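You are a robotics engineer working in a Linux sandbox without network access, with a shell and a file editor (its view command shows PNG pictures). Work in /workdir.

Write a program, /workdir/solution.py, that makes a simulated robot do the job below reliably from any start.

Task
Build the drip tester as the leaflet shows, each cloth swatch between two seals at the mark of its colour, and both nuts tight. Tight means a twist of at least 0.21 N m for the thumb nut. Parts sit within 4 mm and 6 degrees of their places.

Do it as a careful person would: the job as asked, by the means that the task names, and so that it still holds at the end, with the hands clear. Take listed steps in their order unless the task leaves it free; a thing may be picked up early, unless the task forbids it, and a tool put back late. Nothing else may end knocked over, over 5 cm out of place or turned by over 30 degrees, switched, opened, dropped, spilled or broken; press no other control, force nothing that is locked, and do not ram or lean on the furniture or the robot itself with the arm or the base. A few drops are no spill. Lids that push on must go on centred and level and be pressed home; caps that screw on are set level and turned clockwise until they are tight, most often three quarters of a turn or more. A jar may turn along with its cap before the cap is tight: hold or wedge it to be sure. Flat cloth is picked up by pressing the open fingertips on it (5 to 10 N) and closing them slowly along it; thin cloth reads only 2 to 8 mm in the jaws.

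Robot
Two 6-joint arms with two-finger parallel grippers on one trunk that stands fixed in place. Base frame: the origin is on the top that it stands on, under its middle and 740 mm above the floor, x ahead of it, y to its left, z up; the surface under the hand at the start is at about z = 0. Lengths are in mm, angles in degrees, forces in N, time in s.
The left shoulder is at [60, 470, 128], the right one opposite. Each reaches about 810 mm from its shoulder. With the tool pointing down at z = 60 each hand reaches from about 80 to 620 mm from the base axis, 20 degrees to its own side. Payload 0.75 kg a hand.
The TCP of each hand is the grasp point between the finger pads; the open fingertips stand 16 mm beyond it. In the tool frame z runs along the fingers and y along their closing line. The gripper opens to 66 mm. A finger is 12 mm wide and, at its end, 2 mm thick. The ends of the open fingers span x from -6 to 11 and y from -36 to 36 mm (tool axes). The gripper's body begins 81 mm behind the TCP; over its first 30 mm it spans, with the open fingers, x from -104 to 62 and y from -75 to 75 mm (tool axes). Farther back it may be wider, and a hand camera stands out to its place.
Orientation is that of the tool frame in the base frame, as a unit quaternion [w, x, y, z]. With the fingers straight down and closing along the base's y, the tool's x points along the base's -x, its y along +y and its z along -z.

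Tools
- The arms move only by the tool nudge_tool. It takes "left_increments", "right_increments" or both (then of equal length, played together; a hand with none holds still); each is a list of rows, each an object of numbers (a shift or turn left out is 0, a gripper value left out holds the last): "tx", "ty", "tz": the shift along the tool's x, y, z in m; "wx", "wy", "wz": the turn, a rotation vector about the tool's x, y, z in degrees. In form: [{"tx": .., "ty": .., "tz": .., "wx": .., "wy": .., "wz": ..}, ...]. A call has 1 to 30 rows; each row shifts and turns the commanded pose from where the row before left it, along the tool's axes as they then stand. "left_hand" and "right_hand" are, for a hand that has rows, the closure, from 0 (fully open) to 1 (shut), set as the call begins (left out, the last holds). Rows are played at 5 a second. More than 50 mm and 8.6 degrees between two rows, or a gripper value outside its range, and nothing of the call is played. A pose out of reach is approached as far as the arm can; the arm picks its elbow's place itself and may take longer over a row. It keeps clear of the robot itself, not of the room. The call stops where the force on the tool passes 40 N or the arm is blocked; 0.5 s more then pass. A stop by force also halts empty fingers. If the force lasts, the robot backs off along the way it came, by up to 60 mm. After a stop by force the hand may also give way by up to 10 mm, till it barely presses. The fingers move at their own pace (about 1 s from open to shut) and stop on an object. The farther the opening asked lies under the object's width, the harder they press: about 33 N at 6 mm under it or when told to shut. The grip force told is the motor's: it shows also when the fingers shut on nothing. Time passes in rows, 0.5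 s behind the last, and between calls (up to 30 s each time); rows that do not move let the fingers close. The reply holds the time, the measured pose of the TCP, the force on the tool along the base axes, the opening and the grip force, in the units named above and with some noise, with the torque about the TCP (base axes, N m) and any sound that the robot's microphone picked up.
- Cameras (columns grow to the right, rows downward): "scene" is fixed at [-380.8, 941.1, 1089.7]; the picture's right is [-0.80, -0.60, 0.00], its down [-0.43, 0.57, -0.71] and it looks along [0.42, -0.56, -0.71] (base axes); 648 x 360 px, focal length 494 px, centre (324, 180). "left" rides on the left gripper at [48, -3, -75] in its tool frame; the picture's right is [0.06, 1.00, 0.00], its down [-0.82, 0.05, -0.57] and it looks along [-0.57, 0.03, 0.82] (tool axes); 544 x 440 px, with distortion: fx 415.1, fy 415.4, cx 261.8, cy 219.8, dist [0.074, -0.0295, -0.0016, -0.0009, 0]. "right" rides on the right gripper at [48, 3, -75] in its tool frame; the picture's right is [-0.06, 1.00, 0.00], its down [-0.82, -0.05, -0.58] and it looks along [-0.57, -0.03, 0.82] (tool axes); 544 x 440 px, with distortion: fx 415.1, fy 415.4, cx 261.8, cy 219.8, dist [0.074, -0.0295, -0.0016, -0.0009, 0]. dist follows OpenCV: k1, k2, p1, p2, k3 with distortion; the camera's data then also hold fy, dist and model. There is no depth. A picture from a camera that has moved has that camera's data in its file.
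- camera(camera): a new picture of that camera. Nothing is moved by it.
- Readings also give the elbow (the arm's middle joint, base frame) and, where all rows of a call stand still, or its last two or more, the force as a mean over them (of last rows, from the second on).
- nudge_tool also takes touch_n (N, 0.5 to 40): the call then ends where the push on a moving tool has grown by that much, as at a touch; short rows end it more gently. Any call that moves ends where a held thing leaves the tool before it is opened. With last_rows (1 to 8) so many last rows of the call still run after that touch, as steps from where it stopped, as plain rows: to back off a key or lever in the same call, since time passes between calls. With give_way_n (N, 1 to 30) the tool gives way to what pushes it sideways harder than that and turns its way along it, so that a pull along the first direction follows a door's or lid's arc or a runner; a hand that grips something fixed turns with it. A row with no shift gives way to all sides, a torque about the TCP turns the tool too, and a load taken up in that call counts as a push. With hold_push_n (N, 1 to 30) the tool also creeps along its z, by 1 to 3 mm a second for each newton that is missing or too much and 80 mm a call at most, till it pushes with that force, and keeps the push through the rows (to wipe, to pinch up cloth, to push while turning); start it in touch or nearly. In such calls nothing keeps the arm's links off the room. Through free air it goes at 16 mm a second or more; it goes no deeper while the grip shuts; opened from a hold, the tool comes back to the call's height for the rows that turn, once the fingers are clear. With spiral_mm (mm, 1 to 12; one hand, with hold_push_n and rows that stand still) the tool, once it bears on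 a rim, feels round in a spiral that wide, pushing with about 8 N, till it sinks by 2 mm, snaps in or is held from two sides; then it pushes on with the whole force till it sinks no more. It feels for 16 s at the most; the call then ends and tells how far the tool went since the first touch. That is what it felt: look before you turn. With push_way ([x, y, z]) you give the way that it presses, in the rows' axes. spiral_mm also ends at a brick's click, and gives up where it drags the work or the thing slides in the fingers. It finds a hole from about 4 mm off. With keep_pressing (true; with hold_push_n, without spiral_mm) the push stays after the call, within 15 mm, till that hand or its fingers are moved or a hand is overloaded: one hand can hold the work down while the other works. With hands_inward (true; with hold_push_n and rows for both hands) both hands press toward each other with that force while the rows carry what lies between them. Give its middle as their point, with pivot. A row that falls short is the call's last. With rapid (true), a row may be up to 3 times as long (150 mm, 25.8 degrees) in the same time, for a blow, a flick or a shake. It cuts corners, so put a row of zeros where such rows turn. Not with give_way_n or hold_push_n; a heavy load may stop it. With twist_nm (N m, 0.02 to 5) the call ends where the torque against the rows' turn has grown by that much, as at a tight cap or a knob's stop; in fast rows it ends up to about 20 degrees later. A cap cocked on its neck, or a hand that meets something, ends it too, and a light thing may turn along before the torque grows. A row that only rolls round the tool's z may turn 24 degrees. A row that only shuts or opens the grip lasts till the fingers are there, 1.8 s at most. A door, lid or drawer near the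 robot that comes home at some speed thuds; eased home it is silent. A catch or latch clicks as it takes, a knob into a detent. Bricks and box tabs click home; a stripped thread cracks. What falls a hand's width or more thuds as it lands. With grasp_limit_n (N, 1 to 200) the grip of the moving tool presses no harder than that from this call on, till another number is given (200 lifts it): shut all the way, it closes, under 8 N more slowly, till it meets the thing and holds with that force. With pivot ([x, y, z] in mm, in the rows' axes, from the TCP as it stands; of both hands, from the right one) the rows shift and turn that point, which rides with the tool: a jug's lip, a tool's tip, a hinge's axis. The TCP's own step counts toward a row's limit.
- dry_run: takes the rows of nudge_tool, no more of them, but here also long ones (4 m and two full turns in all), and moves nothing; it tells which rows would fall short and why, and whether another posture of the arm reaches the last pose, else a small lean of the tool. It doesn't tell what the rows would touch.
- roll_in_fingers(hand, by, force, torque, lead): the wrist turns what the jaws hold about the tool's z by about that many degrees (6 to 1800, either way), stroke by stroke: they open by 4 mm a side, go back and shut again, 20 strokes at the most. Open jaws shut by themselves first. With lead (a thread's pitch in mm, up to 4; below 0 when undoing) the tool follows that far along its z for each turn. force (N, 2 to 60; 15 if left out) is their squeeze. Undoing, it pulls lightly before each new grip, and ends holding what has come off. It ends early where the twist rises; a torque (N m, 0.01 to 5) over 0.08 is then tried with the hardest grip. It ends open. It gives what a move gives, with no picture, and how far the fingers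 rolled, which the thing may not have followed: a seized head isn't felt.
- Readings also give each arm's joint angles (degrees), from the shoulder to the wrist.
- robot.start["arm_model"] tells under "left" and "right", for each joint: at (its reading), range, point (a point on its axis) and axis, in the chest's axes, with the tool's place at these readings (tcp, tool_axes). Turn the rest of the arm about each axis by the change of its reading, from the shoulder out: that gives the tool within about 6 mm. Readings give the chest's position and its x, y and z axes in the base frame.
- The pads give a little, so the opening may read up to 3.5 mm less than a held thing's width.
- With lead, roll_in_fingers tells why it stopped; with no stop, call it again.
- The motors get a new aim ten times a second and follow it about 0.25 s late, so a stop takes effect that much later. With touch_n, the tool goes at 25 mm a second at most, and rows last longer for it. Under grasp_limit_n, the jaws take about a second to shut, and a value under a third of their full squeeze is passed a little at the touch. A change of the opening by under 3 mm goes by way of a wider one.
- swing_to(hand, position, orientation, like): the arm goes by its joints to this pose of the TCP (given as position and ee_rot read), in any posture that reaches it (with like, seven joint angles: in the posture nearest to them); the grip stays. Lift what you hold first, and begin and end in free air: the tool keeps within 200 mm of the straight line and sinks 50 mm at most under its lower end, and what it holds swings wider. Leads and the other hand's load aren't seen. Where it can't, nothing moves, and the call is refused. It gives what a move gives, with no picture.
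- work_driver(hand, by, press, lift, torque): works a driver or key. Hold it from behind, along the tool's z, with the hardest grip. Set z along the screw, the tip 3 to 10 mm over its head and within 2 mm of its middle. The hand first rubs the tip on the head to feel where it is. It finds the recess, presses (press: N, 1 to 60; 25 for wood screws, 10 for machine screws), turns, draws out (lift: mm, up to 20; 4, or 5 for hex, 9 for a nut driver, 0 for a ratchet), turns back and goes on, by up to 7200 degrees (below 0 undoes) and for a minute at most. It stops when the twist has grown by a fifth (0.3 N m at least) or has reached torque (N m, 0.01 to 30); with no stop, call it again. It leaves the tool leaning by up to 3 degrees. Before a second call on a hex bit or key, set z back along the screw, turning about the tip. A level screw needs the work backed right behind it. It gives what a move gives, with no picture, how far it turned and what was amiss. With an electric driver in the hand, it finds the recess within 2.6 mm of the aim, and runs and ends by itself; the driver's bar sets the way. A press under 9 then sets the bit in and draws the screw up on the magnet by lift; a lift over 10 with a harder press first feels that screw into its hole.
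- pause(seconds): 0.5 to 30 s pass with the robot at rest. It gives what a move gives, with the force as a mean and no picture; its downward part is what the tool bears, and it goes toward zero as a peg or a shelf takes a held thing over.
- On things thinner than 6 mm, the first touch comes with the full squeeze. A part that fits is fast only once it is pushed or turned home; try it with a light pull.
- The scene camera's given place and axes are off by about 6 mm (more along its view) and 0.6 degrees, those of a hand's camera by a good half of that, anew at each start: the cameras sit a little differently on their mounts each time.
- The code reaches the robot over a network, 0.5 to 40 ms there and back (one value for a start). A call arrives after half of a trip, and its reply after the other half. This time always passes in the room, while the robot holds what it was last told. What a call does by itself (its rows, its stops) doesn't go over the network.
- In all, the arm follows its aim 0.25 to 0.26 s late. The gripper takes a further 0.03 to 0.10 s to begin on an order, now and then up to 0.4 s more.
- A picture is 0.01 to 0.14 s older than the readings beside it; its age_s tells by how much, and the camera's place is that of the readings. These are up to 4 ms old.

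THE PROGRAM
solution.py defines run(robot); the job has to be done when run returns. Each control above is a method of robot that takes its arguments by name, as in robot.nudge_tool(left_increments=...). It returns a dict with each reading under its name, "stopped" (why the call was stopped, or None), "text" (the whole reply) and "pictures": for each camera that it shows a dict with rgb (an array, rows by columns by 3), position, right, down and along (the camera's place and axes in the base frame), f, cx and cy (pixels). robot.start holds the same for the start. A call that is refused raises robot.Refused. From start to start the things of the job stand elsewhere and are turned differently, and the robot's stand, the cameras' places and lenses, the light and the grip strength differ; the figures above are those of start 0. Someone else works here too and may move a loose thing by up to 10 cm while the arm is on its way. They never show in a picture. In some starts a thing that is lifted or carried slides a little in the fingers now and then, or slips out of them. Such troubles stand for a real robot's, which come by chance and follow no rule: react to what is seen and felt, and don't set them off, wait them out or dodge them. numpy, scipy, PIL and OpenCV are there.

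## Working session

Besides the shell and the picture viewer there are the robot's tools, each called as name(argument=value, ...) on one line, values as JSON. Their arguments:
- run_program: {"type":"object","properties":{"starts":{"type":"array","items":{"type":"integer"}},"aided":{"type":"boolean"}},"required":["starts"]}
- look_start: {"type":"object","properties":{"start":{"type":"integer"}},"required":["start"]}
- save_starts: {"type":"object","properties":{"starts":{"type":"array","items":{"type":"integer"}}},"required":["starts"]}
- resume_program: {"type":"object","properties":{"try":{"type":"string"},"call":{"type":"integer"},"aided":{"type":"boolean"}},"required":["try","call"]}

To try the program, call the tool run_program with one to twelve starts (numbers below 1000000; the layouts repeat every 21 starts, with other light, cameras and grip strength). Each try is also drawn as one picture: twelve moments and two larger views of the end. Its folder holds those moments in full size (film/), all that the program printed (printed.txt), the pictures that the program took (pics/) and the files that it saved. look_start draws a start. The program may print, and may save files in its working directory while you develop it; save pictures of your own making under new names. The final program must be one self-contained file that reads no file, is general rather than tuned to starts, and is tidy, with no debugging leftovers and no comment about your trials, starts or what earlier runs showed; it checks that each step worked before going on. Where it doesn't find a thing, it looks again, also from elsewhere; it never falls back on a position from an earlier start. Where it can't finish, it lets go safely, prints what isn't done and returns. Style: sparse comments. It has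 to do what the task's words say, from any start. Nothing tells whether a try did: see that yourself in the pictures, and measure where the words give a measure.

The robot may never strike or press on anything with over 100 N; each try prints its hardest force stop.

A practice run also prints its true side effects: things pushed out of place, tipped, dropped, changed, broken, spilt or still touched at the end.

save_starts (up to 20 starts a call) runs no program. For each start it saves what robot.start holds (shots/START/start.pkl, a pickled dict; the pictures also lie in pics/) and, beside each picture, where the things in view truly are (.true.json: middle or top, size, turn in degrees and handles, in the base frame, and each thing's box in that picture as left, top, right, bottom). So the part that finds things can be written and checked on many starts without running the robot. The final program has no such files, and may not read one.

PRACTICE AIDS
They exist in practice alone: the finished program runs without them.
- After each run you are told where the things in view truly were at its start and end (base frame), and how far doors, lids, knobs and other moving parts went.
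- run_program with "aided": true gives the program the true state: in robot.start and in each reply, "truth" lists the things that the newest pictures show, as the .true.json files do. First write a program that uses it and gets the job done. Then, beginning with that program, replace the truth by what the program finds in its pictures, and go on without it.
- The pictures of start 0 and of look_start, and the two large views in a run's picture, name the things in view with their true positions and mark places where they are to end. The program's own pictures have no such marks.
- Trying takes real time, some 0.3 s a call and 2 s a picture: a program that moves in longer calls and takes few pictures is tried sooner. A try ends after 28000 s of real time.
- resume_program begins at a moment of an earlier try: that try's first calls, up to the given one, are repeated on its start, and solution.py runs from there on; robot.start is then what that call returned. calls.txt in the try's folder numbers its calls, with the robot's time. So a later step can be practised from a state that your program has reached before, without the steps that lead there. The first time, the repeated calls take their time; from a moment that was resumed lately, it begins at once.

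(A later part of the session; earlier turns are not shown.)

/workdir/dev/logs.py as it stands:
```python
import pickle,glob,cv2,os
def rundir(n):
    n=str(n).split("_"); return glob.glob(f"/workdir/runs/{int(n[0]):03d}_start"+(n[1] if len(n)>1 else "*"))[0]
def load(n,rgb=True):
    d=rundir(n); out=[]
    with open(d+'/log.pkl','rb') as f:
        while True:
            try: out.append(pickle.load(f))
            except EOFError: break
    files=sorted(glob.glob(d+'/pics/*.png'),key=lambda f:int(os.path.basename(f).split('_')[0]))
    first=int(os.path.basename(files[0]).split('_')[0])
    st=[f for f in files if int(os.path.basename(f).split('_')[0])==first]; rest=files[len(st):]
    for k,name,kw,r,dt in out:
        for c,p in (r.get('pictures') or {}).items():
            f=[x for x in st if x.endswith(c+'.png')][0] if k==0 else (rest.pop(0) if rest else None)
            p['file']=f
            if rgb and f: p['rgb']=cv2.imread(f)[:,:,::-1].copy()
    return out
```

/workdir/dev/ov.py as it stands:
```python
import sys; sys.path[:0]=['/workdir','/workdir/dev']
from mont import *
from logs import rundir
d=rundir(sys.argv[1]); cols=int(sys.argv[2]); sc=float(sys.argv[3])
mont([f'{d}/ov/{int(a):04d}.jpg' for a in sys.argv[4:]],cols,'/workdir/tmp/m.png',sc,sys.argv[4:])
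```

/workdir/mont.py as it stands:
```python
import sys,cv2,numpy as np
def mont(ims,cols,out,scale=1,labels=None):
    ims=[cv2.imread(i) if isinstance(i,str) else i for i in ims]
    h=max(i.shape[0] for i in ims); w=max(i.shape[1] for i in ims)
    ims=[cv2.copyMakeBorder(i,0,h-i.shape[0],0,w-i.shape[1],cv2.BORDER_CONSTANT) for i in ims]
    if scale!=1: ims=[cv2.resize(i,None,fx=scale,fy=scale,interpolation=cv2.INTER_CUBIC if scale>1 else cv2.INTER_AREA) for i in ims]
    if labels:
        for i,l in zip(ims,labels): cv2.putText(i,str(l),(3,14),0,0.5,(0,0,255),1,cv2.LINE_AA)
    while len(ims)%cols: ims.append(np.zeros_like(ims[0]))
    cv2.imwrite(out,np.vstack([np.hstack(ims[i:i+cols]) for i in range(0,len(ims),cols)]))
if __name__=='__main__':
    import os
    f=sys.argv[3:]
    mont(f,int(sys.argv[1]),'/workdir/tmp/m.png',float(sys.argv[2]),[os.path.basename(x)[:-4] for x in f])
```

run_program(starts=[42,43,44,45,46,47,48,49,50,51,52,53])

```text
start 42: the program ran to its end; ended at 900 s after 695 calls; force stops 0; side effects: none; picture: runs/018_start42/film.png
truly, at the start (base frame, mm): drip tester base middle [292.0, 78.0, 63.0], turned -98.0 degrees; white lower plate middle [418.0, 230.0, 17.0], turned -90.0 degrees; teal upper plate middle [456.0, -44.0, 14.0], turned -101.0 degrees; tube yoke middle [474.0, -306.0, 9.0], turned -135.0 degrees; drip cup middle [483.0, 204.0, 18.0], turned -91.0 degrees; spacer sleeve middle [249.0, 483.0, 25.0], turned 61.0 degrees; rubber seal middle [263.0, 302.0, 4.0], turned -96.0 degrees; rubber seal middle [204.0, 383.0, 4.0], turned -6.0 degrees; blue swatch hoop middle [305.0, -171.0, 4.0], turned 4.0 degrees; water tube middle [312.0, -109.0, 60.0], turned -152.0 degrees; funnel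 middle [258.0, 333.0, 20.0], turned -130.0 degrees; drip cup middle [210.0, 547.0, 18.0], turned -16.0 degrees; spacer sleeve middle [130.0, 84.0, 25.0], turned -170.0 degrees; rubber seal middle [304.0, 367.0, 4.0], turned -90.0 degrees; rubber seal middle [359.0, 495.0, 4.0], turned -87.0 degrees; orange swatch hoop middle [283.0, -242.0, 4.0], turned -42.0 degrees
truly, at the end (base frame, mm): drip tester base middle [291.0, 79.0, 63.0], turned -97.0 degrees; white lower plate middle [291.0, 78.0, 81.0], turned -97.0 degrees; teal upper plate middle [290.0, 80.0, 112.0], turned -97.0 degrees; tube yoke middle [290.0, 80.0, 227.0], turned -97.0 degrees; water tube middle [295.0, 120.0, 168.0], turned -127.0 degrees; funnel middle [286.0, 41.0, 247.0], turned -67.0 degrees; orange swatch hoop middle [285.0, 38.0, 86.0], turned -3.0 degrees; water tube middle [285.0, 40.0, 168.0], turned 44.0 degrees; funnel middle [295.0, 120.0, 247.0], turned 60.0 degrees; thumb nut middle [304.0, 184.0, 116.0], turned -77.0 degrees; thumb nut middle [277.0, -26.0, 116.0], turned -150.0 degrees; funnel block middle [419.0, 455.0, 13.0], turned -89.0 degrees
real 1882 troubles 0 drops 0 open []

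start 43: the program ran to its end; ended at 1083 s after 1016 calls; force stops 0; side effects: none; picture: runs/018_start43/film.png
truly, at the start (base frame, mm): drip tester base middle [278.0, 88.0, 63.0], turned -96.0 degrees; white lower plate middle [408.0, 217.0, 17.0], turned -92.0 degrees; teal upper plate middle [418.0, -50.0, 14.0], turned -90.0 degrees; tube yoke middle [558.0, -240.0, 9.0], turned 43.0 degrees; drip cup middle [120.0, 37.0, 18.0], turned 121.0 degrees; spacer sleeve middle [360.0, 580.0, 25.0], turned -132.0 degrees; rubber seal middle [302.0, 270.0, 4.0], turned -85.0 degrees; blue swatch hoop middle [392.0, -322.0, 4.0], turned -92.0 degrees; water tube middle [45.0, -262.0, 60.0], turned -80.0 degrees; funnel middle [225.0, 335.0, 28.0], turned -126.0 degrees; drip cup middle [205.0, 450.0, 18.0], turned 20.0 degrees; spacer sleeve middle [164.0, 177.0, 25.0], turned 30.0 degrees; rubber seal middle [313.0, 352.0, 4.0], turned -115.0 degrees; rubber seal middle [255.0, 557.0, 4.0], turned -63.0 degrees; orange swatch hoop middle [445.0, -227.0, 4.0], turned -169.0 degrees; water tube middle [291.0, -130.0, 60.0], turned 4.0 degrees
truly, at the end (base frame, mm): drip tester base middle [278.0, 88.0, 63.0], turned -96.0 degrees; white lower plate middle [278.0, 87.0, 81.0], turned -96.0 degrees; teal upper plate middle [278.0, 88.0, 112.0], turned -96.0 degrees; tube yoke middle [279.0, 88.0, 227.0], turned 84.0 degrees; water tube middle [282.0, 128.0, 168.0], turned 8.0 degrees; funnel middle [283.0, 127.0, 247.0], turned -133.0 degrees; water tube middle [274.0, 48.0, 168.0], turned 129.0 degrees; funnel middle [275.0, 48.0, 247.0], turned 172.0 degrees; thumb nut middle [290.0, 193.0, 116.0], turned -84.0 degrees;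 thumb nut middle [267.0, -18.0, 116.0], turned -175.0 degrees; funnel block middle [421.0, 458.0, 13.0], turned -88.0 degrees; leaflet middle [578.0, 133.0, 133.0], turned -95.0 degrees
real 2178 troubles 1 drops 0 open []

start 44: the program ran to its end; ended at 259 s after 294 calls; force stops 0; side effects: none; picture: runs/018_start44/film.png
truly, at the start (base frame, mm): drip tester base middle [300.0, -7.0, 63.0], turned -88.0 degrees; white lower plate middle [417.0, 144.0, 17.0], turned -90.0 degrees; teal upper plate middle [419.0, -150.0, 14.0], turned -89.0 degrees; tube yoke middle [222.0, -423.0, 9.0], turned 99.0 degrees; drip cup middle [205.0, 423.0, 18.0], turned -165.0 degrees; spacer sleeve middle [258.0, 421.0, 25.0], turned -10.0 degrees; rubber seal middle [224.0, 196.0, 4.0], turned -80.0 degrees; rubber seal middle [327.0, 332.0, 4.0], turned -59.0 degrees; blue swatch hoop middle [190.0, -150.0, 4.0], turned -16.0 degrees; water tube middle [185.0, -58.0, 60.0], turned -54.0 degrees; funnel middle [219.0, 350.0, 28.0], turned 159.0 degrees; drip cup middle [129.0, 114.0, 18.0], turned 138.0 degrees; spacer sleeve middle [122.0, 309.0, 25.0], turned 35.0 degrees; rubber seal middle [293.0, 246.0, 4.0], turned -78.0 degrees; rubber seal middle [346.0, 424.0, 4.0], turned 53.0 degrees; orange swatch hoop middle [275.0, -200.0, 4.0], turned 99.0 degrees
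truly, at the end (base frame, mm): drip tester base middle [300.0, -7.0, 63.0], turned -88.0 degrees; white lower plate middle [417.0, 144.0, 17.0], turned -90.0 degrees; teal upper plate middle [419.0, -150.0, 14.0], turned -89.0 degrees; tube yoke middle [222.0, -423.0, 9.0], turned 99.0 degrees; drip cup middle [267.0, 400.0, 20.0], turned -110.0 degrees; spacer sleeve middle [303.0, -113.0, 39.0], turned -37.0 degrees; rubber seal middle [224.0, 196.0, 4.0], turned -80.0 degrees; rubber seal middle [327.0, 332.0, 4.0], turned -59.0 degrees; blue swatch hoop middle [190.0, -150.0, 4.0], turned -16.0 degrees; water tube middle [185.0, -58.0, 60.0], turned -54.0 degrees; funnel middle [419.0, 397.0, 38.0], turned -155.0 degrees; drip cup middle [301.0, -48.0, 32.0], turned 144.0 degrees; spacer sleeve middle [296.0, 98.0, 39.0], turned 52.0 degrees; rubber seal middle [293.0, 246.0, 4.0], turned -78.0 degrees; rubber seal middle [375.0, 513.0, 4.0], turned 51.0 degrees; orange swatch hoop middle [275.0, -200.0, 4.0], turned 99.0 degrees
real 554 troubles 9 drops 0 open ['cup', 'white plate']

start 45: the program ran to its end; ended at 929 s after 684 calls; force stops 0; side effects: none; picture: runs/018_start45/film.png
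truly, at the start (base frame, mm): drip tester base middle [273.0, -41.0, 63.0], turned -84.0 degrees; white lower plate middle [470.0, 97.0, 17.0], turned -88.0 degrees; teal upper plate middle [397.0, -175.0, 14.0], turned -85.0 degrees; tube yoke middle [360.0, -477.0, 9.0], turned 88.0 degrees; drip cup middle [134.0, 207.0, 18.0], turned 153.0 degrees; spacer sleeve middle [243.0, 185.0, 25.0], turned -60.0 degrees; rubber seal middle [324.0, 191.0, 4.0], turned -75.0 degrees; rubber seal middle [337.0, 326.0, 4.0], turned -95.0 degrees; blue swatch hoop middle [302.0, -343.0, 4.0], turned 161.0 degrees; water tube middle [167.0, -305.0, 60.0], turned -172.0 degrees; funnel middle [247.0, 285.0, 28.0], turned -61.0 degrees; drip cup middle [167.0, 355.0, 18.0], turned 107.0 degrees; spacer sleeve middle [494.0, 417.0, 25.0], turned -43.0 degrees; rubber seal middle [325.0, 261.0, 4.0], turned -94.0 degrees; rubber seal middle [386.0, 512.0, 4.0], turned 131.0 degrees; orange swatch hoop middle [216.0, -371.0, 4.0], turned 121.0 degrees
truly, at the end (base frame, mm): drip tester base middle [272.0, -41.0, 63.0], turned -84.0 degrees; white lower plate middle [273.0, -41.0, 81.0], turned -84.0 degrees; teal upper plate middle [272.0, -40.0, 112.0], turned 96.0 degrees; tube yoke middle [273.0, -40.0, 227.0], turned -85.0 degrees; water tube middle [268.0, 0.0, 168.0], turned -166.0 degrees; funnel middle [269.0, 0.0, 247.0], turned -88.0 degrees; water tube middle [276.0, -80.0, 168.0], turned 161.0 degrees; funnel middle [276.0, -79.0, 247.0], turned -36.0 degrees; thumb nut middle [262.0, 65.0, 116.0], turned 85.0 degrees; thumb nut middle [283.0, -146.0, 116.0], turned 75.0 degrees; funnel block middle [418.0, 355.0, 13.0], turned -90.0 degrees
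real 1933 troubles 2 drops 0 open []

start 46: the program ran to its end; ended at 1005 s after 825 calls; force stops 0; side effects: none; picture: runs/018_start46/film.png
truly, at the start (base frame, mm): drip tester base middle [289.0, -107.0, 63.0], turned -89.0 degrees; white lower plate middle [418.0, 80.0, 17.0], turned -90.0 degrees; teal upper plate middle [422.0, -192.0, 14.0], turned -87.0 degrees; tube yoke middle [544.0, -485.0, 9.0], turned -148.0 degrees; drip cup middle [251.0, 227.0, 18.0], turned 116.0 degrees; spacer sleeve middle [618.0, 265.0, 25.0], turned -43.0 degrees; rubber seal middle [291.0, 95.0, 4.0], turned -60.0 degrees; rubber seal middle [303.0, 328.0, 4.0], turned -180.0 degrees; blue swatch hoop middle [388.0, -465.0, 4.0], turned -8.0 degrees; water tube middle [206.0, -301.0, 60.0], turned 79.0 degrees; funnel middle [275.0, 101.0, 36.0], turned 139.0 degrees; drip cup middle [522.0, 358.0, 18.0], turned 133.0 degrees; spacer sleeve middle [135.0, 277.0, 25.0], turned 164.0 degrees; rubber seal middle [328.0, 250.0, 4.0], turned -89.0 degrees; rubber seal middle [203.0, 428.0, 4.0], turned -46.0 degrees; orange swatch hoop middle [148.0, -44.0, 4.0], turned -76.0 degrees
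truly, at the end (base frame, mm): drip tester base middle [288.0, -108.0, 63.0], turned -89.0 degrees; white lower plate middle [288.0, -107.0, 81.0], turned -89.0 degrees; teal upper plate middle [288.0, -107.0, 112.0], turned -89.0 degrees; tube yoke middle [289.0, -107.0, 227.0], turned -90.0 degrees; drip cup middle [288.0, -68.0, 32.0], turned 102.0 degrees; water tube middle [289.0, -148.0, 168.0], turned 79.0 degrees; funnel middle [289.0, -146.0, 247.0], turned 64.0 degrees; drip cup middle [289.0, -148.0, 32.0], turned 89.0 degrees; water tube middle [288.0, -67.0, 168.0], turned -158.0 degrees; funnel middle [289.0, -66.0, 247.0], turned 168.0 degrees; funnel block middle [418.0, 303.0, 13.0], turned -90.0 degrees
real 2006 troubles 7 drops 0 open []

start 47: the program ran to its end; ended at 864 s after 650 calls; force stops 0; side effects: none; picture: runs/018_start47/film.png
truly, at the start (base frame, mm): drip tester base middle [294.0, 6.0, 63.0], turned -90.0 degrees; white lower plate middle [139.0, 155.0, 17.0], turned -98.0 degrees; teal upper plate middle [418.0, -150.0, 14.0], turned -90.0 degrees; tube yoke middle [339.0, -521.0, 9.0], turned 153.0 degrees; drip cup middle [393.0, 237.0, 18.0], turned -16.0 degrees; spacer sleeve middle [247.0, 484.0, 25.0], turned -12.0 degrees; rubber seal middle [439.0, 138.0, 4.0], turned -117.0 degrees; rubber seal middle [244.0, 371.0, 4.0], turned -96.0 degrees; blue swatch hoop middle [166.0, -163.0, 4.0], turned -85.0 degrees; water tube middle [501.0, -247.0, 60.0], turned -96.0 degrees; drip cup middle [466.0, 35.0, 18.0], turned 24.0 degrees; spacer sleeve middle [179.0, 349.0, 25.0], turned -96.0 degrees; rubber seal middle [230.0, 291.0, 4.0], turned -103.0 degrees; rubber seal middle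 [308.0, 296.0, 4.0], turned -122.0 degrees; orange swatch hoop middle [227.0, -264.0, 4.0], turned -120.0 degrees; water tube middle [317.0, -223.0, 60.0], turned 113.0 degrees
truly, at the end (base frame, mm): drip tester base middle [294.0, 6.0, 63.0], turned -90.0 degrees; white lower plate middle [295.0, 6.0, 81.0], turned -90.0 degrees; teal upper plate middle [294.0, 7.0, 112.0], turned -90.0 degrees; tube yoke middle [294.0, 6.0, 227.0], turned -90.0 degrees; water tube middle [294.0, -33.0, 168.0], turned -66.0 degrees; funnel middle [294.0, -34.0, 247.0], turned 134.0 degrees; water tube middle [294.0, 47.0, 168.0], turned 143.0 degrees; funnel middle [294.0, 47.0, 247.0], turned -119.0 degrees; thumb nut middle [294.0, -100.0, 116.0], turned -62.0 degrees; thumb nut middle [294.0, 112.0, 116.0], turned 116.0 degrees; funnel block middle [418.0, 355.0, 13.0], turned -90.0 degrees
real 1842 troubles 1 drops 0 open []

start 48: the program ran to its end; ended at 246 s after 288 calls; force stops 0; side effects: none; picture: runs/018_start48/film.png
truly, at the start (base frame, mm): drip tester base middle [303.0, -58.0, 63.0], turned -87.0 degrees; white lower plate middle [423.0, 125.0, 17.0], turned -92.0 degrees; teal upper plate middle [439.0, -142.0, 14.0], turned -95.0 degrees; tube yoke middle [465.0, -334.0, 9.0], turned 177.0 degrees; drip cup middle [158.0, 161.0, 18.0], turned -16.0 degrees; spacer sleeve middle [174.0, 324.0, 25.0], turned 42.0 degrees; rubber seal middle [281.0, 178.0, 4.0], turned -102.0 degrees; rubber seal middle [237.0, 300.0, 4.0], turned -96.0 degrees; blue swatch hoop middle [181.0, -226.0, 4.0], turned 167.0 degrees; water tube middle [83.0, -192.0, 60.0], turned -23.0 degrees; funnel middle [293.0, 148.0, 20.0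], turned 29.0 degrees; drip cup middle [242.0, 398.0, 18.0], turned 167.0 degrees; spacer sleeve middle [503.0, 209.0, 25.0], turned 71.0 degrees; rubber seal middle [303.0, 284.0, 4.0], turned -98.0 degrees; rubber seal middle [349.0, 356.0, 4.0], turned -78.0 degrees; orange swatch hoop middle [105.0, -275.0, 4.0], turned -152.0 degrees
truly, at the end (base frame, mm): drip tester base middle [303.0, -58.0, 63.0], turned -87.0 degrees; white lower plate middle [423.0, 125.0, 17.0], turned -92.0 degrees; teal upper plate middle [440.0, -142.0, 14.0], turned -95.0 degrees; tube yoke middle [465.0, -334.0, 9.0], turned 177.0 degrees; drip cup middle [158.0, 161.0, 18.0], turned -16.0 degrees; spacer sleeve middle [298.0, 48.0, 39.0], turned 45.0 degrees; rubber seal middle [281.0, 178.0, 4.0], turned -102.0 degrees; rubber seal middle [237.0, 300.0, 4.0], turned -96.0 degrees; blue swatch hoop middle [181.0, -226.0, 4.0], turned 167.0 degrees; water tube middle [83.0, -192.0, 60.0], turned -23.0 degrees; funnel middle [293.0, 148.0, 20.0], turned 29.0 degrees; drip cup middle [242.0, 398.0, 18.0], turned 167.0 degrees; rubber seal middle [303.0, 284.0, 4.0], turned -98.0 degrees; rubber seal middle [349.0, 356.0, 4.0], turned -78.0 degrees; orange swatch hoop middle [105.0, -275.0, 4.0], turned -152.0 degrees; water tube middle [389.0, -436.0, 60.0], turned -4.0 degrees
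real 500 troubles 9 drops 0 open ['sleeve', 'cup']

start 49: the program ran to its end; ended at 683 s after 515 calls; force stops 0; side effects: none; picture: runs/018_start49/film.png
truly, at the start (base frame, mm): drip tester base middle [256.0, 151.0, 63.0], turned -89.0 degrees; white lower plate middle [380.0, 298.0, 17.0], turned -85.0 degrees; teal upper plate middle [368.0, 0.0, 14.0], turned -90.0 degrees; tube yoke middle [334.0, -204.0, 9.0], turned -59.0 degrees; drip cup middle [175.0, 363.0, 18.0], turned -46.0 degrees; spacer sleeve middle [408.0, 614.0, 25.0], turned 14.0 degrees; rubber seal middle [264.0, 339.0, 4.0], turned -111.0 degrees; blue swatch hoop middle [474.0, -148.0, 4.0], turned 108.0 degrees; water tube middle [436.0, -86.0, 60.0], turned -15.0 degrees; funnel middle [438.0, 546.0, 17.0], turned 107.0 degrees; spacer sleeve middle [486.0, 428.0, 25.0], turned -163.0 degrees; rubber seal middle [282.0, 412.0, 4.0], turned -93.0 degrees; rubber seal middle [293.0, 586.0, 4.0], turned 103.0 degrees; orange swatch hoop middle [143.0, 176.0, 4.0], turned 79.0 degrees; water tube middle [162.0, -276.0, 60.0], turned 71.0 degrees; funnel middle [245.0, 660.0, 28.0], turned 142.0 degrees
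truly, at the end (base frame, mm): drip tester base middle [256.0, 151.0, 63.0], turned -89.0 degrees; white lower plate middle [256.0, 150.0, 81.0], turned -89.0 degrees; teal upper plate middle [255.0, 151.0, 112.0], turned -89.0 degrees; tube yoke middle [334.0, -204.0, 9.0], turned -59.0 degrees; drip cup middle [256.0, 111.0, 32.0], turned -61.0 degrees; spacer sleeve middle [258.0, 44.0, 39.0], turned -80.0 degrees; rubber seal middle [254.0, 190.0, 94.0], turned -156.0 degrees; rubber seal middle [256.0, 111.0, 94.0], turned 166.0 degrees; blue swatch hoop middle [256.0, 191.0, 86.0], turned 94.0 degrees; water tube middle [436.0, -86.0, 60.0], turned -15.0 degrees; funnel middle [438.0, 546.0, 17.0], turned 107.0 degrees; drip cup middle [256.0, 191.0, 32.0], turned -83.0 degrees; spacer sleeve middle [254.0, 256.0, 39.0], turned 160.0 degrees; rubber seal middle [256.0, 190.0, 78.0], turned -167.0 degrees; rubber seal middle [257.0, 111.0, 78.0], turned -15.0 degrees; orange swatch hoop middle [258.0, 110.0, 86.0], turned 64.0 degrees
real 1513 troubles 9 drops 0 open ['nut', 'tube']

start 50: the program ran to its end; ended at 955 s after 772 calls; force stops 0; side effects: none; picture: runs/018_start50/film.png
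truly, at the start (base frame, mm): drip tester base middle [275.0, 108.0, 63.0], turned -97.0 degrees; white lower plate middle [405.0, 191.0, 17.0], turned -90.0 degrees; teal upper plate middle [401.0, -74.0, 14.0], turned -95.0 degrees; tube yoke middle [535.0, -326.0, 9.0], turned 101.0 degrees; drip cup middle [48.0, 127.0, 18.0], turned -138.0 degrees; spacer sleeve middle [582.0, 535.0, 25.0], turned -51.0 degrees; rubber seal middle [330.0, 285.0, 4.0], turned -90.0 degrees; rubber seal middle [291.0, 438.0, 4.0], turned -91.0 degrees; blue swatch hoop middle [402.0, -253.0, 4.0], turned 32.0 degrees; water tube middle [240.0, -234.0, 60.0], turned 98.0 degrees; funnel middle [250.0, 359.0, 28.0], turned -10.0 degrees; drip cup middle [85.0, 315.0, 18.0], turned 13.0 degrees; spacer sleeve middle [318.0, 510.0, 25.0], turned 68.0 degrees; rubber seal middle [354.0, 380.0, 4.0], turned -85.0 degrees; rubber seal middle [342.0, 606.0, 4.0], turned -30.0 degrees; orange swatch hoop middle [222.0, -393.0, 4.0], turned -40.0 degrees
truly, at the end (base frame, mm): drip tester base middle [275.0, 106.0, 63.0], turned -97.0 degrees; white lower plate middle [275.0, 105.0, 81.0], turned -97.0 degrees; teal upper plate middle [275.0, 106.0, 112.0], turned -97.0 degrees; tube yoke middle [275.0, 106.0, 227.0], turned 82.0 degrees; water tube middle [270.0, 66.0, 168.0], turned 107.0 degrees; funnel middle [280.0, 145.0, 247.0], turned -48.0 degrees; orange swatch hoop middle [270.0, 66.0, 86.0], turned -2.0 degrees; water tube middle [280.0, 145.0, 168.0], turned -26.0 degrees; funnel middle [269.0, 66.0, 247.0], turned 59.0 degrees; thumb nut middle [288.0, 211.0, 116.0], turned 86.0 degrees; thumb nut middle [262.0, 1.0, 116.0], turned -163.0 degrees; funnel block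 middle [418.0, 455.0, 13.0], turned -90.0 degrees
real 1940 troubles 3 drops 0 open []

start 51: the program ran to its end; ended at 909 s after 660 calls; force stops 0; side effects: dt funnel0 is still touched; picture: runs/018_start51/film.png
truly, at the start (base frame, mm): drip tester base middle [211.0, -89.0, 63.0], turned -105.0 degrees; white lower plate middle [429.0, 41.0, 17.0], turned -91.0 degrees; teal upper plate middle [428.0, -235.0, 14.0], turned -87.0 degrees; tube yoke middle [523.0, -448.0, 9.0], turned 44.0 degrees; drip cup middle [241.0, 114.0, 18.0], turned -70.0 degrees; spacer sleeve middle [276.0, 220.0, 25.0], turned -23.0 degrees; rubber seal middle [342.0, 4.0, 4.0], turned 95.0 degrees; rubber seal middle [341.0, 237.0, 4.0], turned -116.0 degrees; blue swatch hoop middle [79.0, -290.0, 4.0], turned -56.0 degrees; water tube middle [269.0, -566.0, 60.0], turned 120.0 degrees; funnel middle [137.0, 218.0, 28.0], turned -47.0 degrees; drip cup middle [433.0, 399.0, 18.0], turned 112.0 degrees; spacer sleeve middle [143.0, 136.0, 25.0], turned -108.0 degrees; rubber seal middle [338.0, 100.0, 4.0], turned -91.0 degrees; rubber seal middle [193.0, 351.0, 4.0], turned 152.0 degrees; orange swatch hoop middle [273.0, -288.0, 4.0], turned -68.0 degrees
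truly, at the end (base frame, mm): drip tester base middle [211.0, -89.0, 63.0], turned -105.0 degrees; white lower plate middle [211.0, -90.0, 81.0], turned -105.0 degrees; teal upper plate middle [211.0, -89.0, 112.0], turned -104.0 degrees; tube yoke middle [211.0, -89.0, 227.0], turned 76.0 degrees; water tube middle [201.0, -128.0, 168.0], turned -134.0 degrees; funnel middle [125.0, 103.0, 50.0], turned -38.0 degrees; water tube middle [222.0, -50.0, 168.0], turned -113.0 degrees; funnel middle [220.0, -50.0, 247.0], turned 89.0 degrees; thumb nut middle [184.0, -192.0, 116.0], turned 117.0 degrees; thumb nut middle [238.0, 14.0, 116.0], turned 13.0 degrees; funnel block middle [418.0, 255.0, 13.0], turned -90.0 degrees
real 1863 troubles 9 drops 0 open ['funnel']

start 52: the program ran to its end; ended at 882 s after 727 calls; force stops 0; side effects: none; picture: runs/018_start52/film.png
truly, at the start (base frame, mm): drip tester base middle [220.0, 30.0, 63.0], turned 93.0 degrees; white lower plate middle [405.0, 202.0, 17.0], turned -88.0 degrees; teal upper plate middle [375.0, -104.0, 14.0], turned 103.0 degrees; tube yoke middle [406.0, -313.0, 9.0], turned -114.0 degrees; drip cup middle [490.0, 542.0, 18.0], turned 155.0 degrees; spacer sleeve middle [344.0, 530.0, 25.0], turned 90.0 degrees; rubber seal middle [296.0, 207.0, 4.0], turned -82.0 degrees; rubber seal middle [290.0, 382.0, 4.0], turned -94.0 degrees; funnel middle [119.0, 316.0, 28.0], turned 140.0 degrees; drip cup middle [96.0, 187.0, 18.0], turned 87.0 degrees; spacer sleeve middle [581.0, 477.0, 25.0], turned -115.0 degrees; rubber seal middle [208.0, 316.0, 4.0], turned 105.0 degrees; rubber seal middle [240.0, 475.0, 4.0], turned -113.0 degrees; orange swatch hoop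 middle [109.0, -193.0, 4.0], turned -22.0 degrees; water tube middle [280.0, -289.0, 60.0], turned 45.0 degrees; funnel middle [210.0, 398.0, 28.0], turned 14.0 degrees
truly, at the end (base frame, mm): drip tester base middle [219.0, 31.0, 63.0], turned 93.0 degrees; white lower plate middle [220.0, 31.0, 81.0], turned -87.0 degrees; teal upper plate middle [220.0, 32.0, 112.0], turned 93.0 degrees; tube yoke middle [220.0, 32.0, 227.0], turned -87.0 degrees; water tube middle [218.0, 72.0, 168.0], turned 47.0 degrees; funnel middle [223.0, -7.0, 247.0], turned 84.0 degrees; water tube middle [223.0, -8.0, 168.0], turned 78.0 degrees; funnel middle [219.0, 72.0, 247.0], turned -58.0 degrees; thumb nut middle [213.0, 137.0, 116.0], turned -141.0 degrees; thumb nut middle [226.0, -75.0, 116.0], turned 108.0 degrees; funnel block middle [418.0, 405.0, 13.0], turned -90.0 degrees; leaflet middle [579.0, 161.0, 133.0], turned -95.0 degrees
real 1844 troubles 0 drops 0 open []

start 53: the program ran to its end; ended at 935 s after 717 calls; force stops 0; side effects: none; picture: runs/018_start53/film.png
truly, at the start (base frame, mm): drip tester base middle [293.0, -10.0, 63.0], turned -90.0 degrees; white lower plate middle [421.0, 17.0, 17.0], turned 102.0 degrees; teal upper plate middle [367.0, -225.0, 14.0], turned 180.0 degrees; tube yoke middle [420.0, -486.0, 9.0], turned -45.0 degrees; drip cup middle [76.0, 134.0, 18.0], turned 123.0 degrees; spacer sleeve middle [442.0, 487.0, 25.0], turned -138.0 degrees; rubber seal middle [265.0, 190.0, 4.0], turned -100.0 degrees; rubber seal middle [340.0, 347.0, 4.0], turned -4.0 degrees; blue swatch hoop middle [522.0, -308.0, 4.0], turned -35.0 degrees; water tube middle [227.0, -388.0, 60.0], turned 23.0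 degrees; funnel middle [166.0, 166.0, 28.0], turned 43.0 degrees; drip cup middle [152.0, -28.0, 18.0], turned 69.0 degrees; spacer sleeve middle [258.0, 467.0, 25.0], turned 34.0 degrees; rubber seal middle [345.0, 248.0, 4.0], turned -76.0 degrees; rubber seal middle [344.0, 446.0, 4.0], turned -117.0 degrees; orange swatch hoop middle [165.0, -239.0, 4.0], turned 6.0 degrees
truly, at the end (base frame, mm): drip tester base middle [293.0, -10.0, 63.0], turned -90.0 degrees; white lower plate middle [294.0, -10.0, 81.0], turned 90.0 degrees; teal upper plate middle [293.0, -10.0, 112.0], turned -90.0 degrees; tube yoke middle [293.0, -10.0, 227.0], turned 90.0 degrees; water tube middle [293.0, 30.0, 168.0], turned 51.0 degrees; funnel middle [294.0, 29.0, 247.0], turned 50.0 degrees; water tube middle [293.0, -50.0, 168.0], turned -28.0 degrees; funnel middle [292.0, -50.0, 247.0], turned 122.0 degrees; thumb nut middle [293.0, -116.0, 116.0], turned 112.0 degrees; thumb nut middle [293.0, 96.0, 116.0], turned 177.0 degrees; funnel block middle [419.0, 356.0, 13.0], turned -89.0 degrees
real 1890 troubles 0 drops 0 open []
```

```bash
cd /workdir; for s in 42 43 44 45 46 47 48 49 50 51 52 53; do echo "== $s"; grep -E "TROUBLE|DROP|FOUND|DEFEAT|CRASH|END" runs/018_start$s/trace.txt | head -24 | cut -c1-170; done
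```

```text
== 42
 695 END t=900 real=1882
== 43
  63   FOUND leaflet [(array([488., 154.,   0.]), 'tip 0', '0.75')]
 596 TROUBLE the tube slipped out of the fingers
 607   FOUND tube [(array([ 244., -161.,   17.]), 'tip 91', '0.98')]
 607   FOUND tube [(array([ 244., -161.,   17.]), 'tip 91', '0.98'), (array([ 325., -128.,   15.]), 'tip 89', '1.00')]
1016 END t=1083 real=2178
== 44
 170 TROUBLE the cup slipped out of the fingers
 175   FOUND cup [(array([284., 396.,  20.]), 'tip 91', '1.00')]
 256 TROUBLE the seal is not where it was
 263   FOUND seal [(array([292., 248.,  -0.]), 'tip 0', '1.00'), (array([224., 198.,  -0.]), 'tip 0', '1.00'), (array([374., 516.,  -0.]), 'tip 0', '1.00'), (array([326.,
 263 TROUBLE the cup can't be got at
 269 TROUBLE the cup can't be got at
 274 TROUBLE the cup can't be got at
 279 TROUBLE the cup can't be got at
 284 TROUBLE the cup can't be got at
 289 TROUBLE the cup can't be got at
 294 TROUBLE the cup can't be got at
 294 END t=259 real=554
== 45
 210 TROUBLE the seal is not where it was
 213   FOUND seal [(array([372., 601.,   0.]), 'tip 0', '1.00')]
 213 TROUBLE the seal is not where it was
 316   FOUND yoke [(array([ 357., -478.,    0.]), 'tip 0', '0.72')]
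 684 END t=929 real=1933
== 46
 398 TROUBLE the left arm was stopped: out of reach
 410 TROUBLE the left arm was stopped: out of reach
 431 TROUBLE the left arm was stopped: out of reach
 436 TROUBLE the left arm was stopped: out of reach
 443 TROUBLE the left arm was stopped: out of reach
 448 TROUBLE the left arm was stopped: out of reach
 460 TROUBLE the left arm was stopped: out of reach
 825 END t=1005 real=2006
== 47
 458 TROUBLE the nut slipped out of the fingers
 462   FOUND nut [(array([157., -37.,  -0.]), 'tip 0', '0.96')]
 650 END t=864 real=1842
== 48
  92 TROUBLE the sleeve slipped out of the fingers
  97   FOUND sleeve [(array([500.,  19.,   0.]), 'tip 0', '0.60')]
 107 TROUBLE the fingers missed the sleeve
 116 TROUBLE the fingers missed the sleeve
 128 TROUBLE the fingers missed the sleeve
 140 TROUBLE the fingers missed the sleeve
 202 TROUBLE out of reach
 251 TROUBLE the fingers missed the sleeve
 284 TROUBLE the fingers missed the sleeve
 288 TROUBLE the sleeve is not where it was
 288 END t=246 real=500
== 49
 365 TROUBLE the nut slipped out of the fingers
 369   FOUND nut [(array([148.,  80.,  -1.]), 'tip 17', '1.00'), (array([ 105., -202.,   -0.]), 'tip 0', '0.98')]
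 480 TROUBLE the nut can't be got at
 485 TROUBLE the nut can't be got at
 490 TROUBLE the nut can't be got at
 495 TROUBLE the nut can't be got at
 500 TROUBLE the nut can't be got at
 505 TROUBLE the nut can't be got at
 510 TROUBLE the nut can't be got at
 515 TROUBLE the nut can't be got at
 515 END t=683 real=1513
== 50
 112   FOUND cup [(array([103., 280.,   0.]), 'tip 0', '1.00')]
 112 TROUBLE the cup is not where it was
 272   FOUND tube [(array([267., -79.,   0.]), 'tip 0', '0.64'), (array([266., -41.,  96.]), 'tip 1', '0.71')]
 426 TROUBLE the tube is not where it was
 450   FOUND tube [(array([ 320., -199.,    0.]), 'tip 0', '0.11'), (array([ 240., -235.,    0.]), 'tip 0', '0.90')]
 453 TROUBLE the nut can't be got at
 772 END t=954 real=1940
== 51
 426 TROUBLE the right arm was stopped: out of reach
 584 TROUBLE no free way
 584 TROUBLE no free way
 615 TROUBLE no free way
 615 TROUBLE no free way
 636 TROUBLE no free way
 640 TROUBLE no free way
 644 TROUBLE no free way
 660 TROUBLE no free way
 660 END t=909 real=1863
== 52
 727 END t=882 real=1844
== 53
  91   FOUND sleeve [(array([449., 488.,   0.]), 'tip 0', '0.89'), (array([264., 470.,  -0.]), 'tip 0', '0.66')]
 717 END t=935 real=1890
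```

```bash
cd /workdir && awk '$1>=160 && $1<=270' runs/018_start44/trace.txt | grep -vE "^ *[0-9]+   [lr] to" | cut -c1-200 | head -70
```

```text
 160   look base:0.95 cup:1.00 nut:0.19? slee:0.88  B [300.   -5.4]
 160   SEATED [ 0.5  0.1  0.5  0.1 -0.2  0. ] 1.0
 161 MOVE t=160 real=333 cup [204. 426.   0.] tip 0 left cost 1.2 tilt 0 turn 330 -> base [-40.    0.   14.4]
 161  pick
 163   look cup:1.00  B [299.9  -5.4]
 165   look funn:0.76 cup:1.00  B [300.   -5.4]
 168   jaws 0 -> 37.6 
 169  place
 170 TROUBLE the cup slipped out of the fingers
 170  recover
 171   jaws 10.0 -> 9.9 
 171  examine
 175   FOUND cup [(array([284., 396.,  20.]), 'tip 91', '1.00')]
 175   look base:1.00  B [300.   -5.5]
 229 MOVE t=179 real=395 funnel [220. 352.   0.] tip 1 left cost 0.2 tilt 10 turn 315 -> wooden block [-40.    0.   10.5]
 229  pick
 231   look base:0.93 funn:0.87  B [300.   -5.5]
 233   look base:1.00 funn:0.84 cup:0.89  B [300.   -5.5]
 236   jaws 0 -> 50.8 
 237  place
 239   look funn:0.98 held [ 0.12  0.05 -0.42 -0.31  0.81  0.08] B [299.9  -5.6]
 240  peek
 242   look wood:0.54 funn:0.91 held [ 0.25  0.04 -0.81 -0.34  1.7   0.08] B [299.9  -5.6]
 245   look wood:0.57 funn:0.98 held [ 0.27  0.03 -0.91 -0.33  1.9   0.09] B [299.9  -5.6]
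 246   homed [ 0.53 -0.39  0.09  0.18  0.02 -0.09]
 247   rise [-0.52 -0.59  7.84] 7.5
 248   deep [-0.31  0.72  0.09]
 248  release
 250   jaws 58 -> 58.0 
 252   look funn:1.00  B [299.9  -5.6]
 252   SEATED [-0.1  0.2  0.1  0.1  0.1  0. ] 1.0
 254 MOVE t=213 real=467 seal [346. 427.  -0.] tip 0 left cost 0.2 tilt 10 turn 0 -> table [440. 520.   0.]
 254  pick
 256   look funn:0.85 seal:0.97  B [299.9  -5.6]
 256 TROUBLE the seal is not where it was
 256  recover
 257   jaws 65.1 -> 64.3 
 257  examine
 260   look funn:0.78 seal:0.00?  B [299.9  -5.6]
 260  examine
 263   FOUND seal [(array([292., 248.,  -0.]), 'tip 0', '1.00'), (array([224., 198.,  -0.]), 'tip 0', '1.00'), (array([374., 516.,  -0.]), 'tip 0', '1.00'), (array([326., 334.,  -0.]), 'tip 0', '1.00'
 263   look leaf:0.48 funn:0.81  B [299.9  -5.6]
 263 TROUBLE the cup can't be got at
 263  recover
 264   jaws 74.3 -> 64.3 
 265  examine
 267   look funn:0.85  B [299.9  -5.6]
 267  examine
 269   look leaf:0.48 funn:0.74  B [299.9  -5.6]
 269 TROUBLE the cup can't be got at
 269  recover
 270   jaws 74.3 -> 64.3 
 270  examine
```

```bash
cd /workdir && awk '$1>=80 && $1<=145' runs/018_start48/trace.txt | grep -vE "^ *[0-9]+   [lr] to" | cut -c1-200 | head -50; python dev/ov.py 18_48 3 0.5 97 100 102 110 113 122
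```

```text
  81   look slee:0.81  B [297.7 -60.4]
  84   jaws 0 -> 17.9 
  85  place
  87   look yoke:0.58 nut:0.55 slee:0.36 held [0. 0. 0. 0. 0. 0.] B [297.7 -60.3]
  88  peek
  91   look nut:0.00 slee:0.65 held [ 2.64  0.04  1.95 -0.25  0.33  0.22] B [297.7 -60.3]
  92 TROUBLE the sleeve slipped out of the fingers
  92  recover
  93   jaws 19.3 -> 19.3 
  93  examine
  95   look base:0.97  B [297.7 -60.4]
  95  examine
  97   FOUND sleeve [(array([500.,  19.,   0.]), 'tip 0', '0.60')]
  97   look base:0.99  B [297.7 -60.3]
  97 MOVE t=125 real=262 sleeve [500.  19.   0.] tip 0 right cost 4.6 tilt 30 turn 30 -> base [106.6   0.   13.4]
  97  pick
  97  park
 100   look slee:0.75  B [297.7 -60.3]
 102   look leaf:1.00 slee:0.75  B [297.7 -60.3]
 107   jaws 0 -> 0.2 
 107 TROUBLE the fingers missed the sleeve
 107  recover
 108   jaws 10.2 -> 10.1 
 109 MOVE t=147 real=301 sleeve [501.  16.  -1.] tip 9 right cost 6.9 tilt 30 turn 366 -> base [106.6   0.   13.4]
 109  pick
 111   look leaf:1.00 slee:0.45  B [297.7 -60.3]
 113   look leaf:0.89 slee:0.60  B [297.7 -60.3]
 116   jaws 0 -> 0.3 
 116 TROUBLE the fingers missed the sleeve
 116  recover
 117   jaws 10.3 -> 10.2 
 118 MOVE t=159 real=322 sleeve [505.  20.  -1.] tip 9 right cost 7.0 tilt 30 turn 405 -> base [106.6   0.   13.4]
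 118  pick
 120   look leaf:0.94 slee:0.65  B [297.7 -60.3]
 122   look leaf:1.00 slee:0.60  B [297.7 -60.3]
 128   jaws 0 -> 0.1 
 128 TROUBLE the fingers missed the sleeve
 128  recover
 129   jaws 10.1 -> 9.9 
 130 MOVE t=175 real=351 sleeve [505.  21.  -2.] tip 13 left cost 8.8 tilt 40 turn 324 -> base [106.6   0.   13.4]
 130  pick
 130  park
 133   look slee:0.90  B [297.7 -60.3]
 135   look leaf:1.00 slee:0.80  B [297.7 -60.3]
 140   jaws 0 -> 0.0 
 140 TROUBLE the fingers missed the sleeve
 140  recover
 141   jaws 10.0 -> 9.8 [ WARN:0@0.027] global loadsave.cpp:275 findDecoder imread_('/workdir/runs/018_start48/ov/0110.jpg'): can't open/read file: check file path/integrity
Traceback (most recent call last):
  File "/workdir/dev/ov.py", line 5, in <module>
    mont([f'{d}/ov/{int(a):04d}.jpg' for a in sys.argv[4:]],cols,'/workdir/tmp/m.png',sc,sys.argv[4:])
    ~~~~^^^^^^^^^^^^^^^^^^^^^^^^^^^^^^^^^^^^^^^^^^^^^^^^^^^^^^^^^^^^^^^^^^^^^^^^^^^^^^^^^^^^^^^^^^^^^^
  File "/workdir/mont.py", line 4, in mont
    h=max(i.shape[0] for i in ims); w=max(i.shape[1] for i in ims)
  File "/workdir/mont.py", line 4, in <genexpr>
    h=max(i.shape[0] for i in ims); w=max(i.shape[1] for i in ims)
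          ^^^^^^^
AttributeError: 'NoneType' object has no attribute 'shape'
```

```bash
cd /workdir && python dev/ov.py 18_48 3 0.5 81 87 91 95 97 102; awk '$1>=76 && $1<=92' runs/018_start48/trace.txt | cut -c1-200 | head -30
```

```text
  76   l to [288.3  53.1 111.4] miss [-0.2 -0.6  5.  -0.5 -0.4 -0.1] F [ 0. -0. -1.]
  77   look base:0.88 yoke:0.33  B [297.7 -60.3]
  77   SEATED [-0.  0.  0.  0.  0.  0.] None
  77 MOVE t=96 real=189 sleeve [499. 206.   0.] tip 0 left cost 7.8 tilt 40 turn 45 -> base [106.6   0.   13.4]
  77  pick
  78   l to [471.7 178.7  85.7] miss [ 0.6  2.1 -3.2  0.7 -0.  -0.1] F [ 1. -1.  1.]
  79   look slee:0.78  B [297.7 -60.4]
  80   l to [482.1 188.2  68.8] miss [ 2.   1.2 -0.1  0.2 -0.1 -0. ] F [ 0. -1.  1.]
  81   look slee:0.81  B [297.7 -60.4]
  82   l to [484.8 190.9  64.2] miss [ 0.3  1.  -0.1  0.4 -0.1 -0.1] F [ 1. -1.  2.]
  83   l to [496.2 202.3  45. ] miss [ 1.   0.3  0.5 -0.  -0.4 -0. ] F [-1. -2.  0.]
  84   jaws 0 -> 17.9 
  85   l to [495.4 203.   69.2] miss [ 0.7 -1.3  4.9 -0.4 -0.5 -0.5] F [ 1.  0. -2.]
  85  place
  86   l to [ 299.9 -161.4  196.5] miss [ 2.6 -0.7 -0.6 -0.5 -0.3  0.1] F [-2.  5. -2.]
  87   look yoke:0.58 nut:0.55 slee:0.36 held [0. 0. 0. 0. 0. 0.] B [297.7 -60.3]
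  88   l to [ 299.9 -161.4  196.5] miss [ 2.2 -2.6  5.  -1.1 -0.5  0.3] F [-3.  6. -2.]
  88  peek
  90   l to [ 282.5 -104.   201.5] miss [ 1.  -0.5 -1.5 -0.  -0.  -0.1] F [ 1. -5.  0.]
  91   look nut:0.00 slee:0.65 held [ 2.64  0.04  1.95 -0.25  0.33  0.22] B [297.7 -60.3]
  92 TROUBLE the sleeve slipped out of the fingers
  92  recover
```

View /workdir/tmp/m.png

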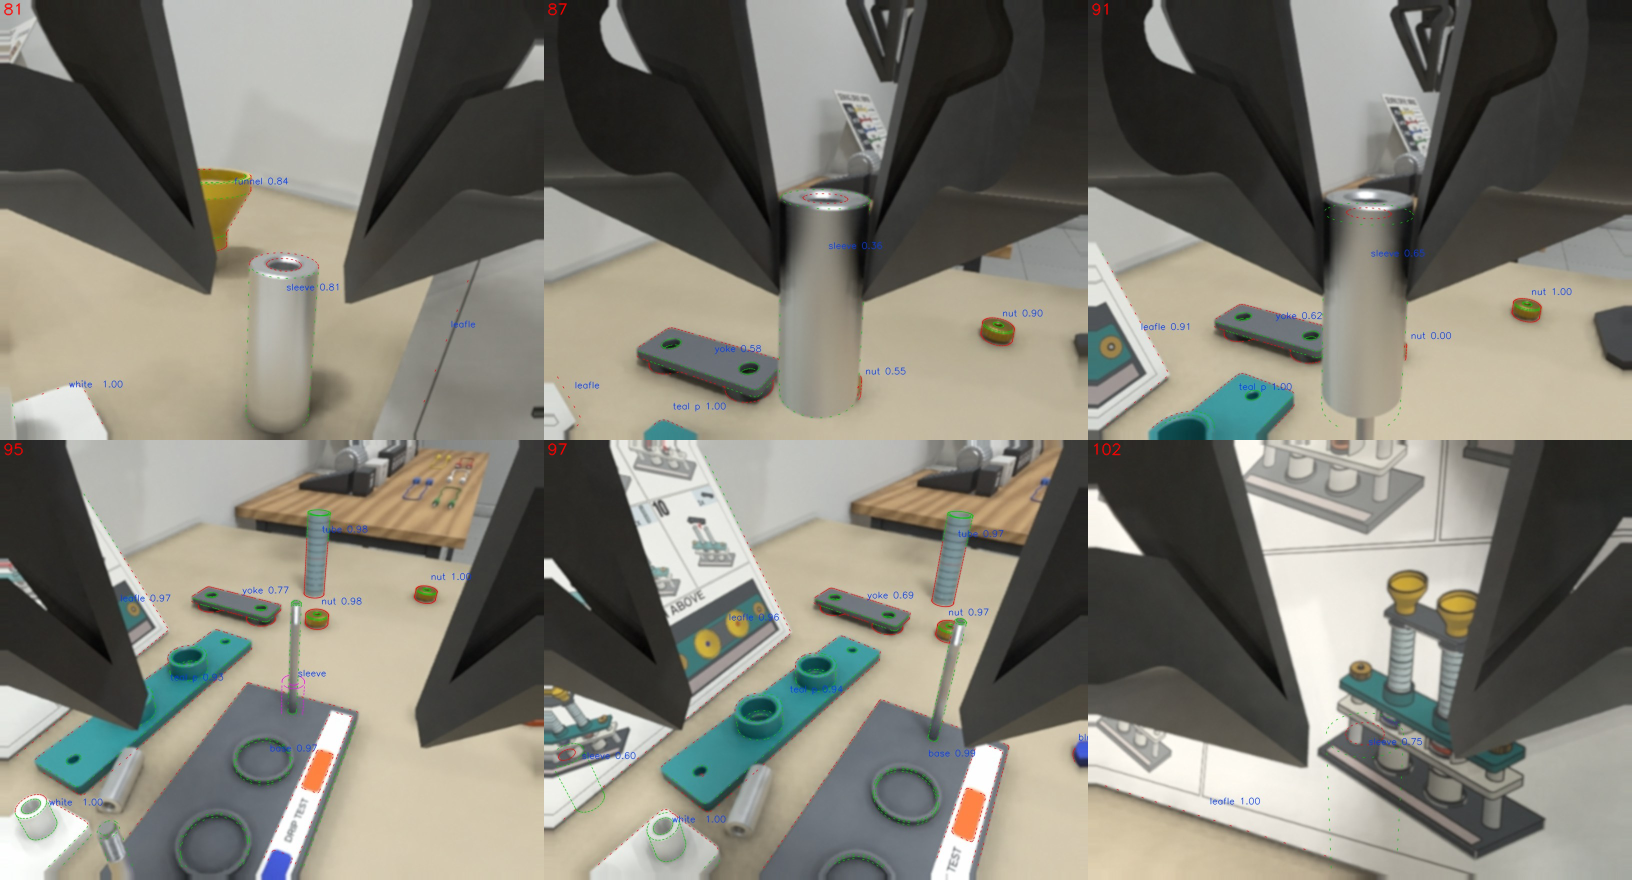

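View /workdir/runs/018_start48/film.png

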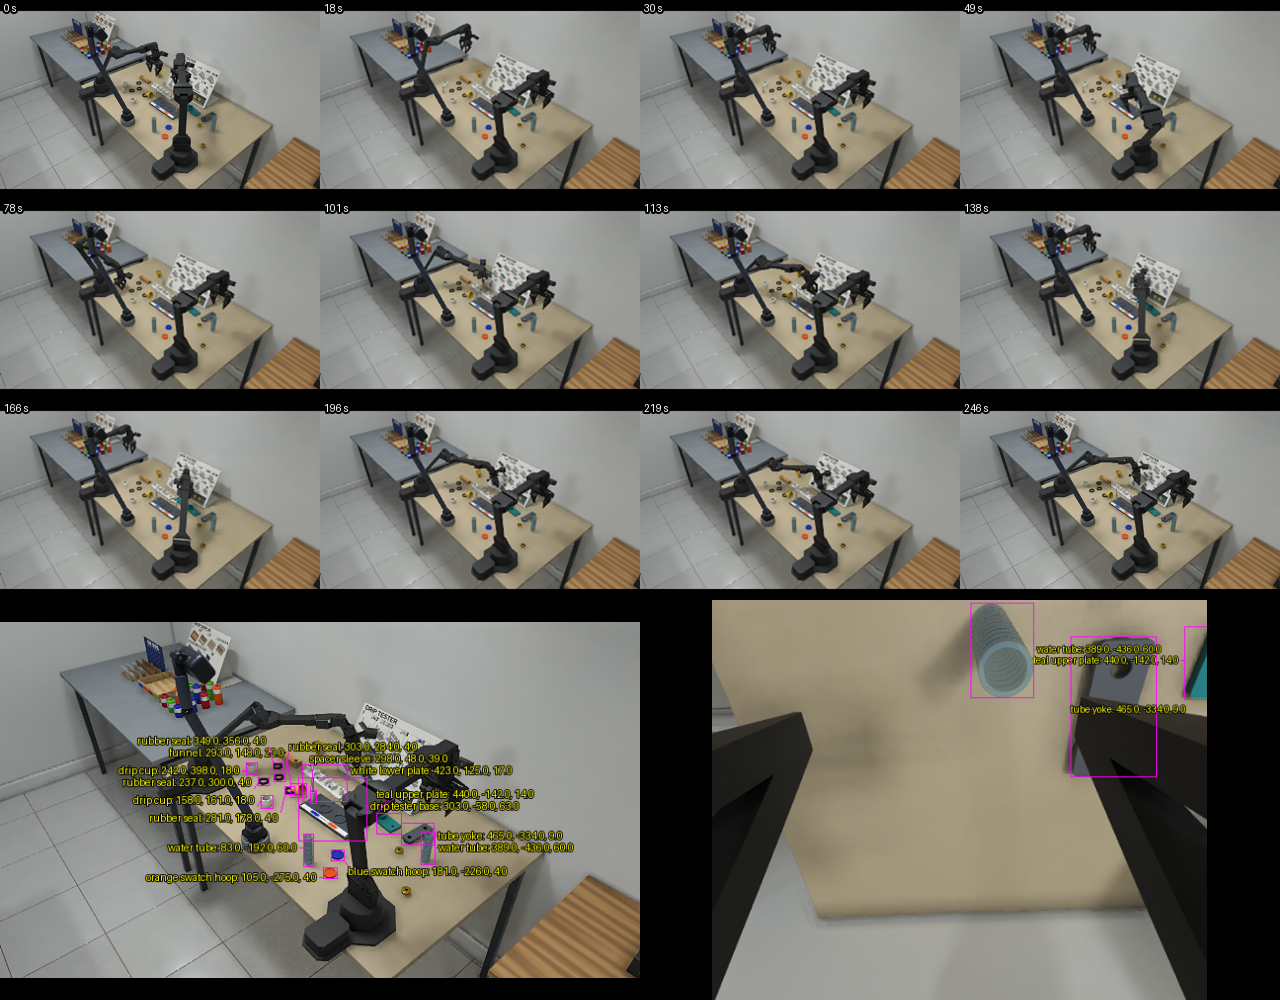

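```bash
cd /workdir && python dev/ov.py 18_44 3 0.5 175 233 260 263 267 269 && cp tmp/m.png tmp/m1.png; awk '$1>=355 && $1<=372 || $1>=465 && $1<=486' runs/018_start49/trace.txt | grep -vE "^ *[0-9]+   [lr] to" | cut -c1-200 | head -40; ls runs/018_start49/ov | tail -22 | tr '\n' ' '
```

```text
 356 MOVE t=459 real=976 nut [151.  23.  -0.] tip 0 left cost 0.2 tilt 0 turn 225 -> base [-106.6    0.   108.4]
 356  pick
 358   look nut:0.59  B [258.7 149.9]
 360   look nut:0.69  B [258.7 149.9]
 363   jaws 0 -> 28.3 
 364  place
 365 TROUBLE the nut slipped out of the fingers
 365  recover
 366   jaws 10.0 -> 9.9 
 366  examine
 369   FOUND nut [(array([148.,  80.,  -1.]), 'tip 17', '1.00'), (array([ 105., -202.,   -0.]), 'tip 0', '0.98')]
 369   look base:0.73 teal:0.71 seal:0.00  B [258.7 150. ]
 468   look base:0.80 teal:0.90 nut:0.75  B [258.6 150. ]
 471   tight True 0.26 15.37354781741534 28.1 [ 1.54  0.16 19.88]
 472   jaws 42 -> 42.2 
 474   look base:0.91 teal:0.98 nut:0.77  B [258.6 150.1]
 474   SEATED [ 0.   0.3  1.1 -0.1  0.   0. ] 0.7692307692307693
 474  examine
 478   look base:0.85 teal:0.80 seal:0.73  B [258.6 150.1]
 478  examine
 480   look base:0.78 teal:0.82 seal:0.00 nut:0.61  B [258.6 150.2]
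 480 TROUBLE the nut can't be got at
 480  recover
 481   jaws 76.0 -> 66.0 
 481  examine
 483   look base:0.81 teal:0.62 seal:0.64  B [258.6 150.2]
 483  examine
 485   look base:0.72 teal:0.65 nut:0.57  B [258.7 150.2]
 485 TROUBLE the nut can't be got at
 485  recover
 486   jaws 76.0 -> 66.0 
 486  examine
0427.jpg 0429.jpg 0435.jpg 0437.jpg 0468.jpg 0474.jpg 0478.jpg 0480.jpg 0483.jpg 0485.jpg 0488.jpg 0490.jpg 0493.jpg 0495.jpg 0498.jpg 0500.jpg 0503.jpg 0505.jpg 0508.jpg 0510.jpg 0513.jpg 0515.jpg 
```

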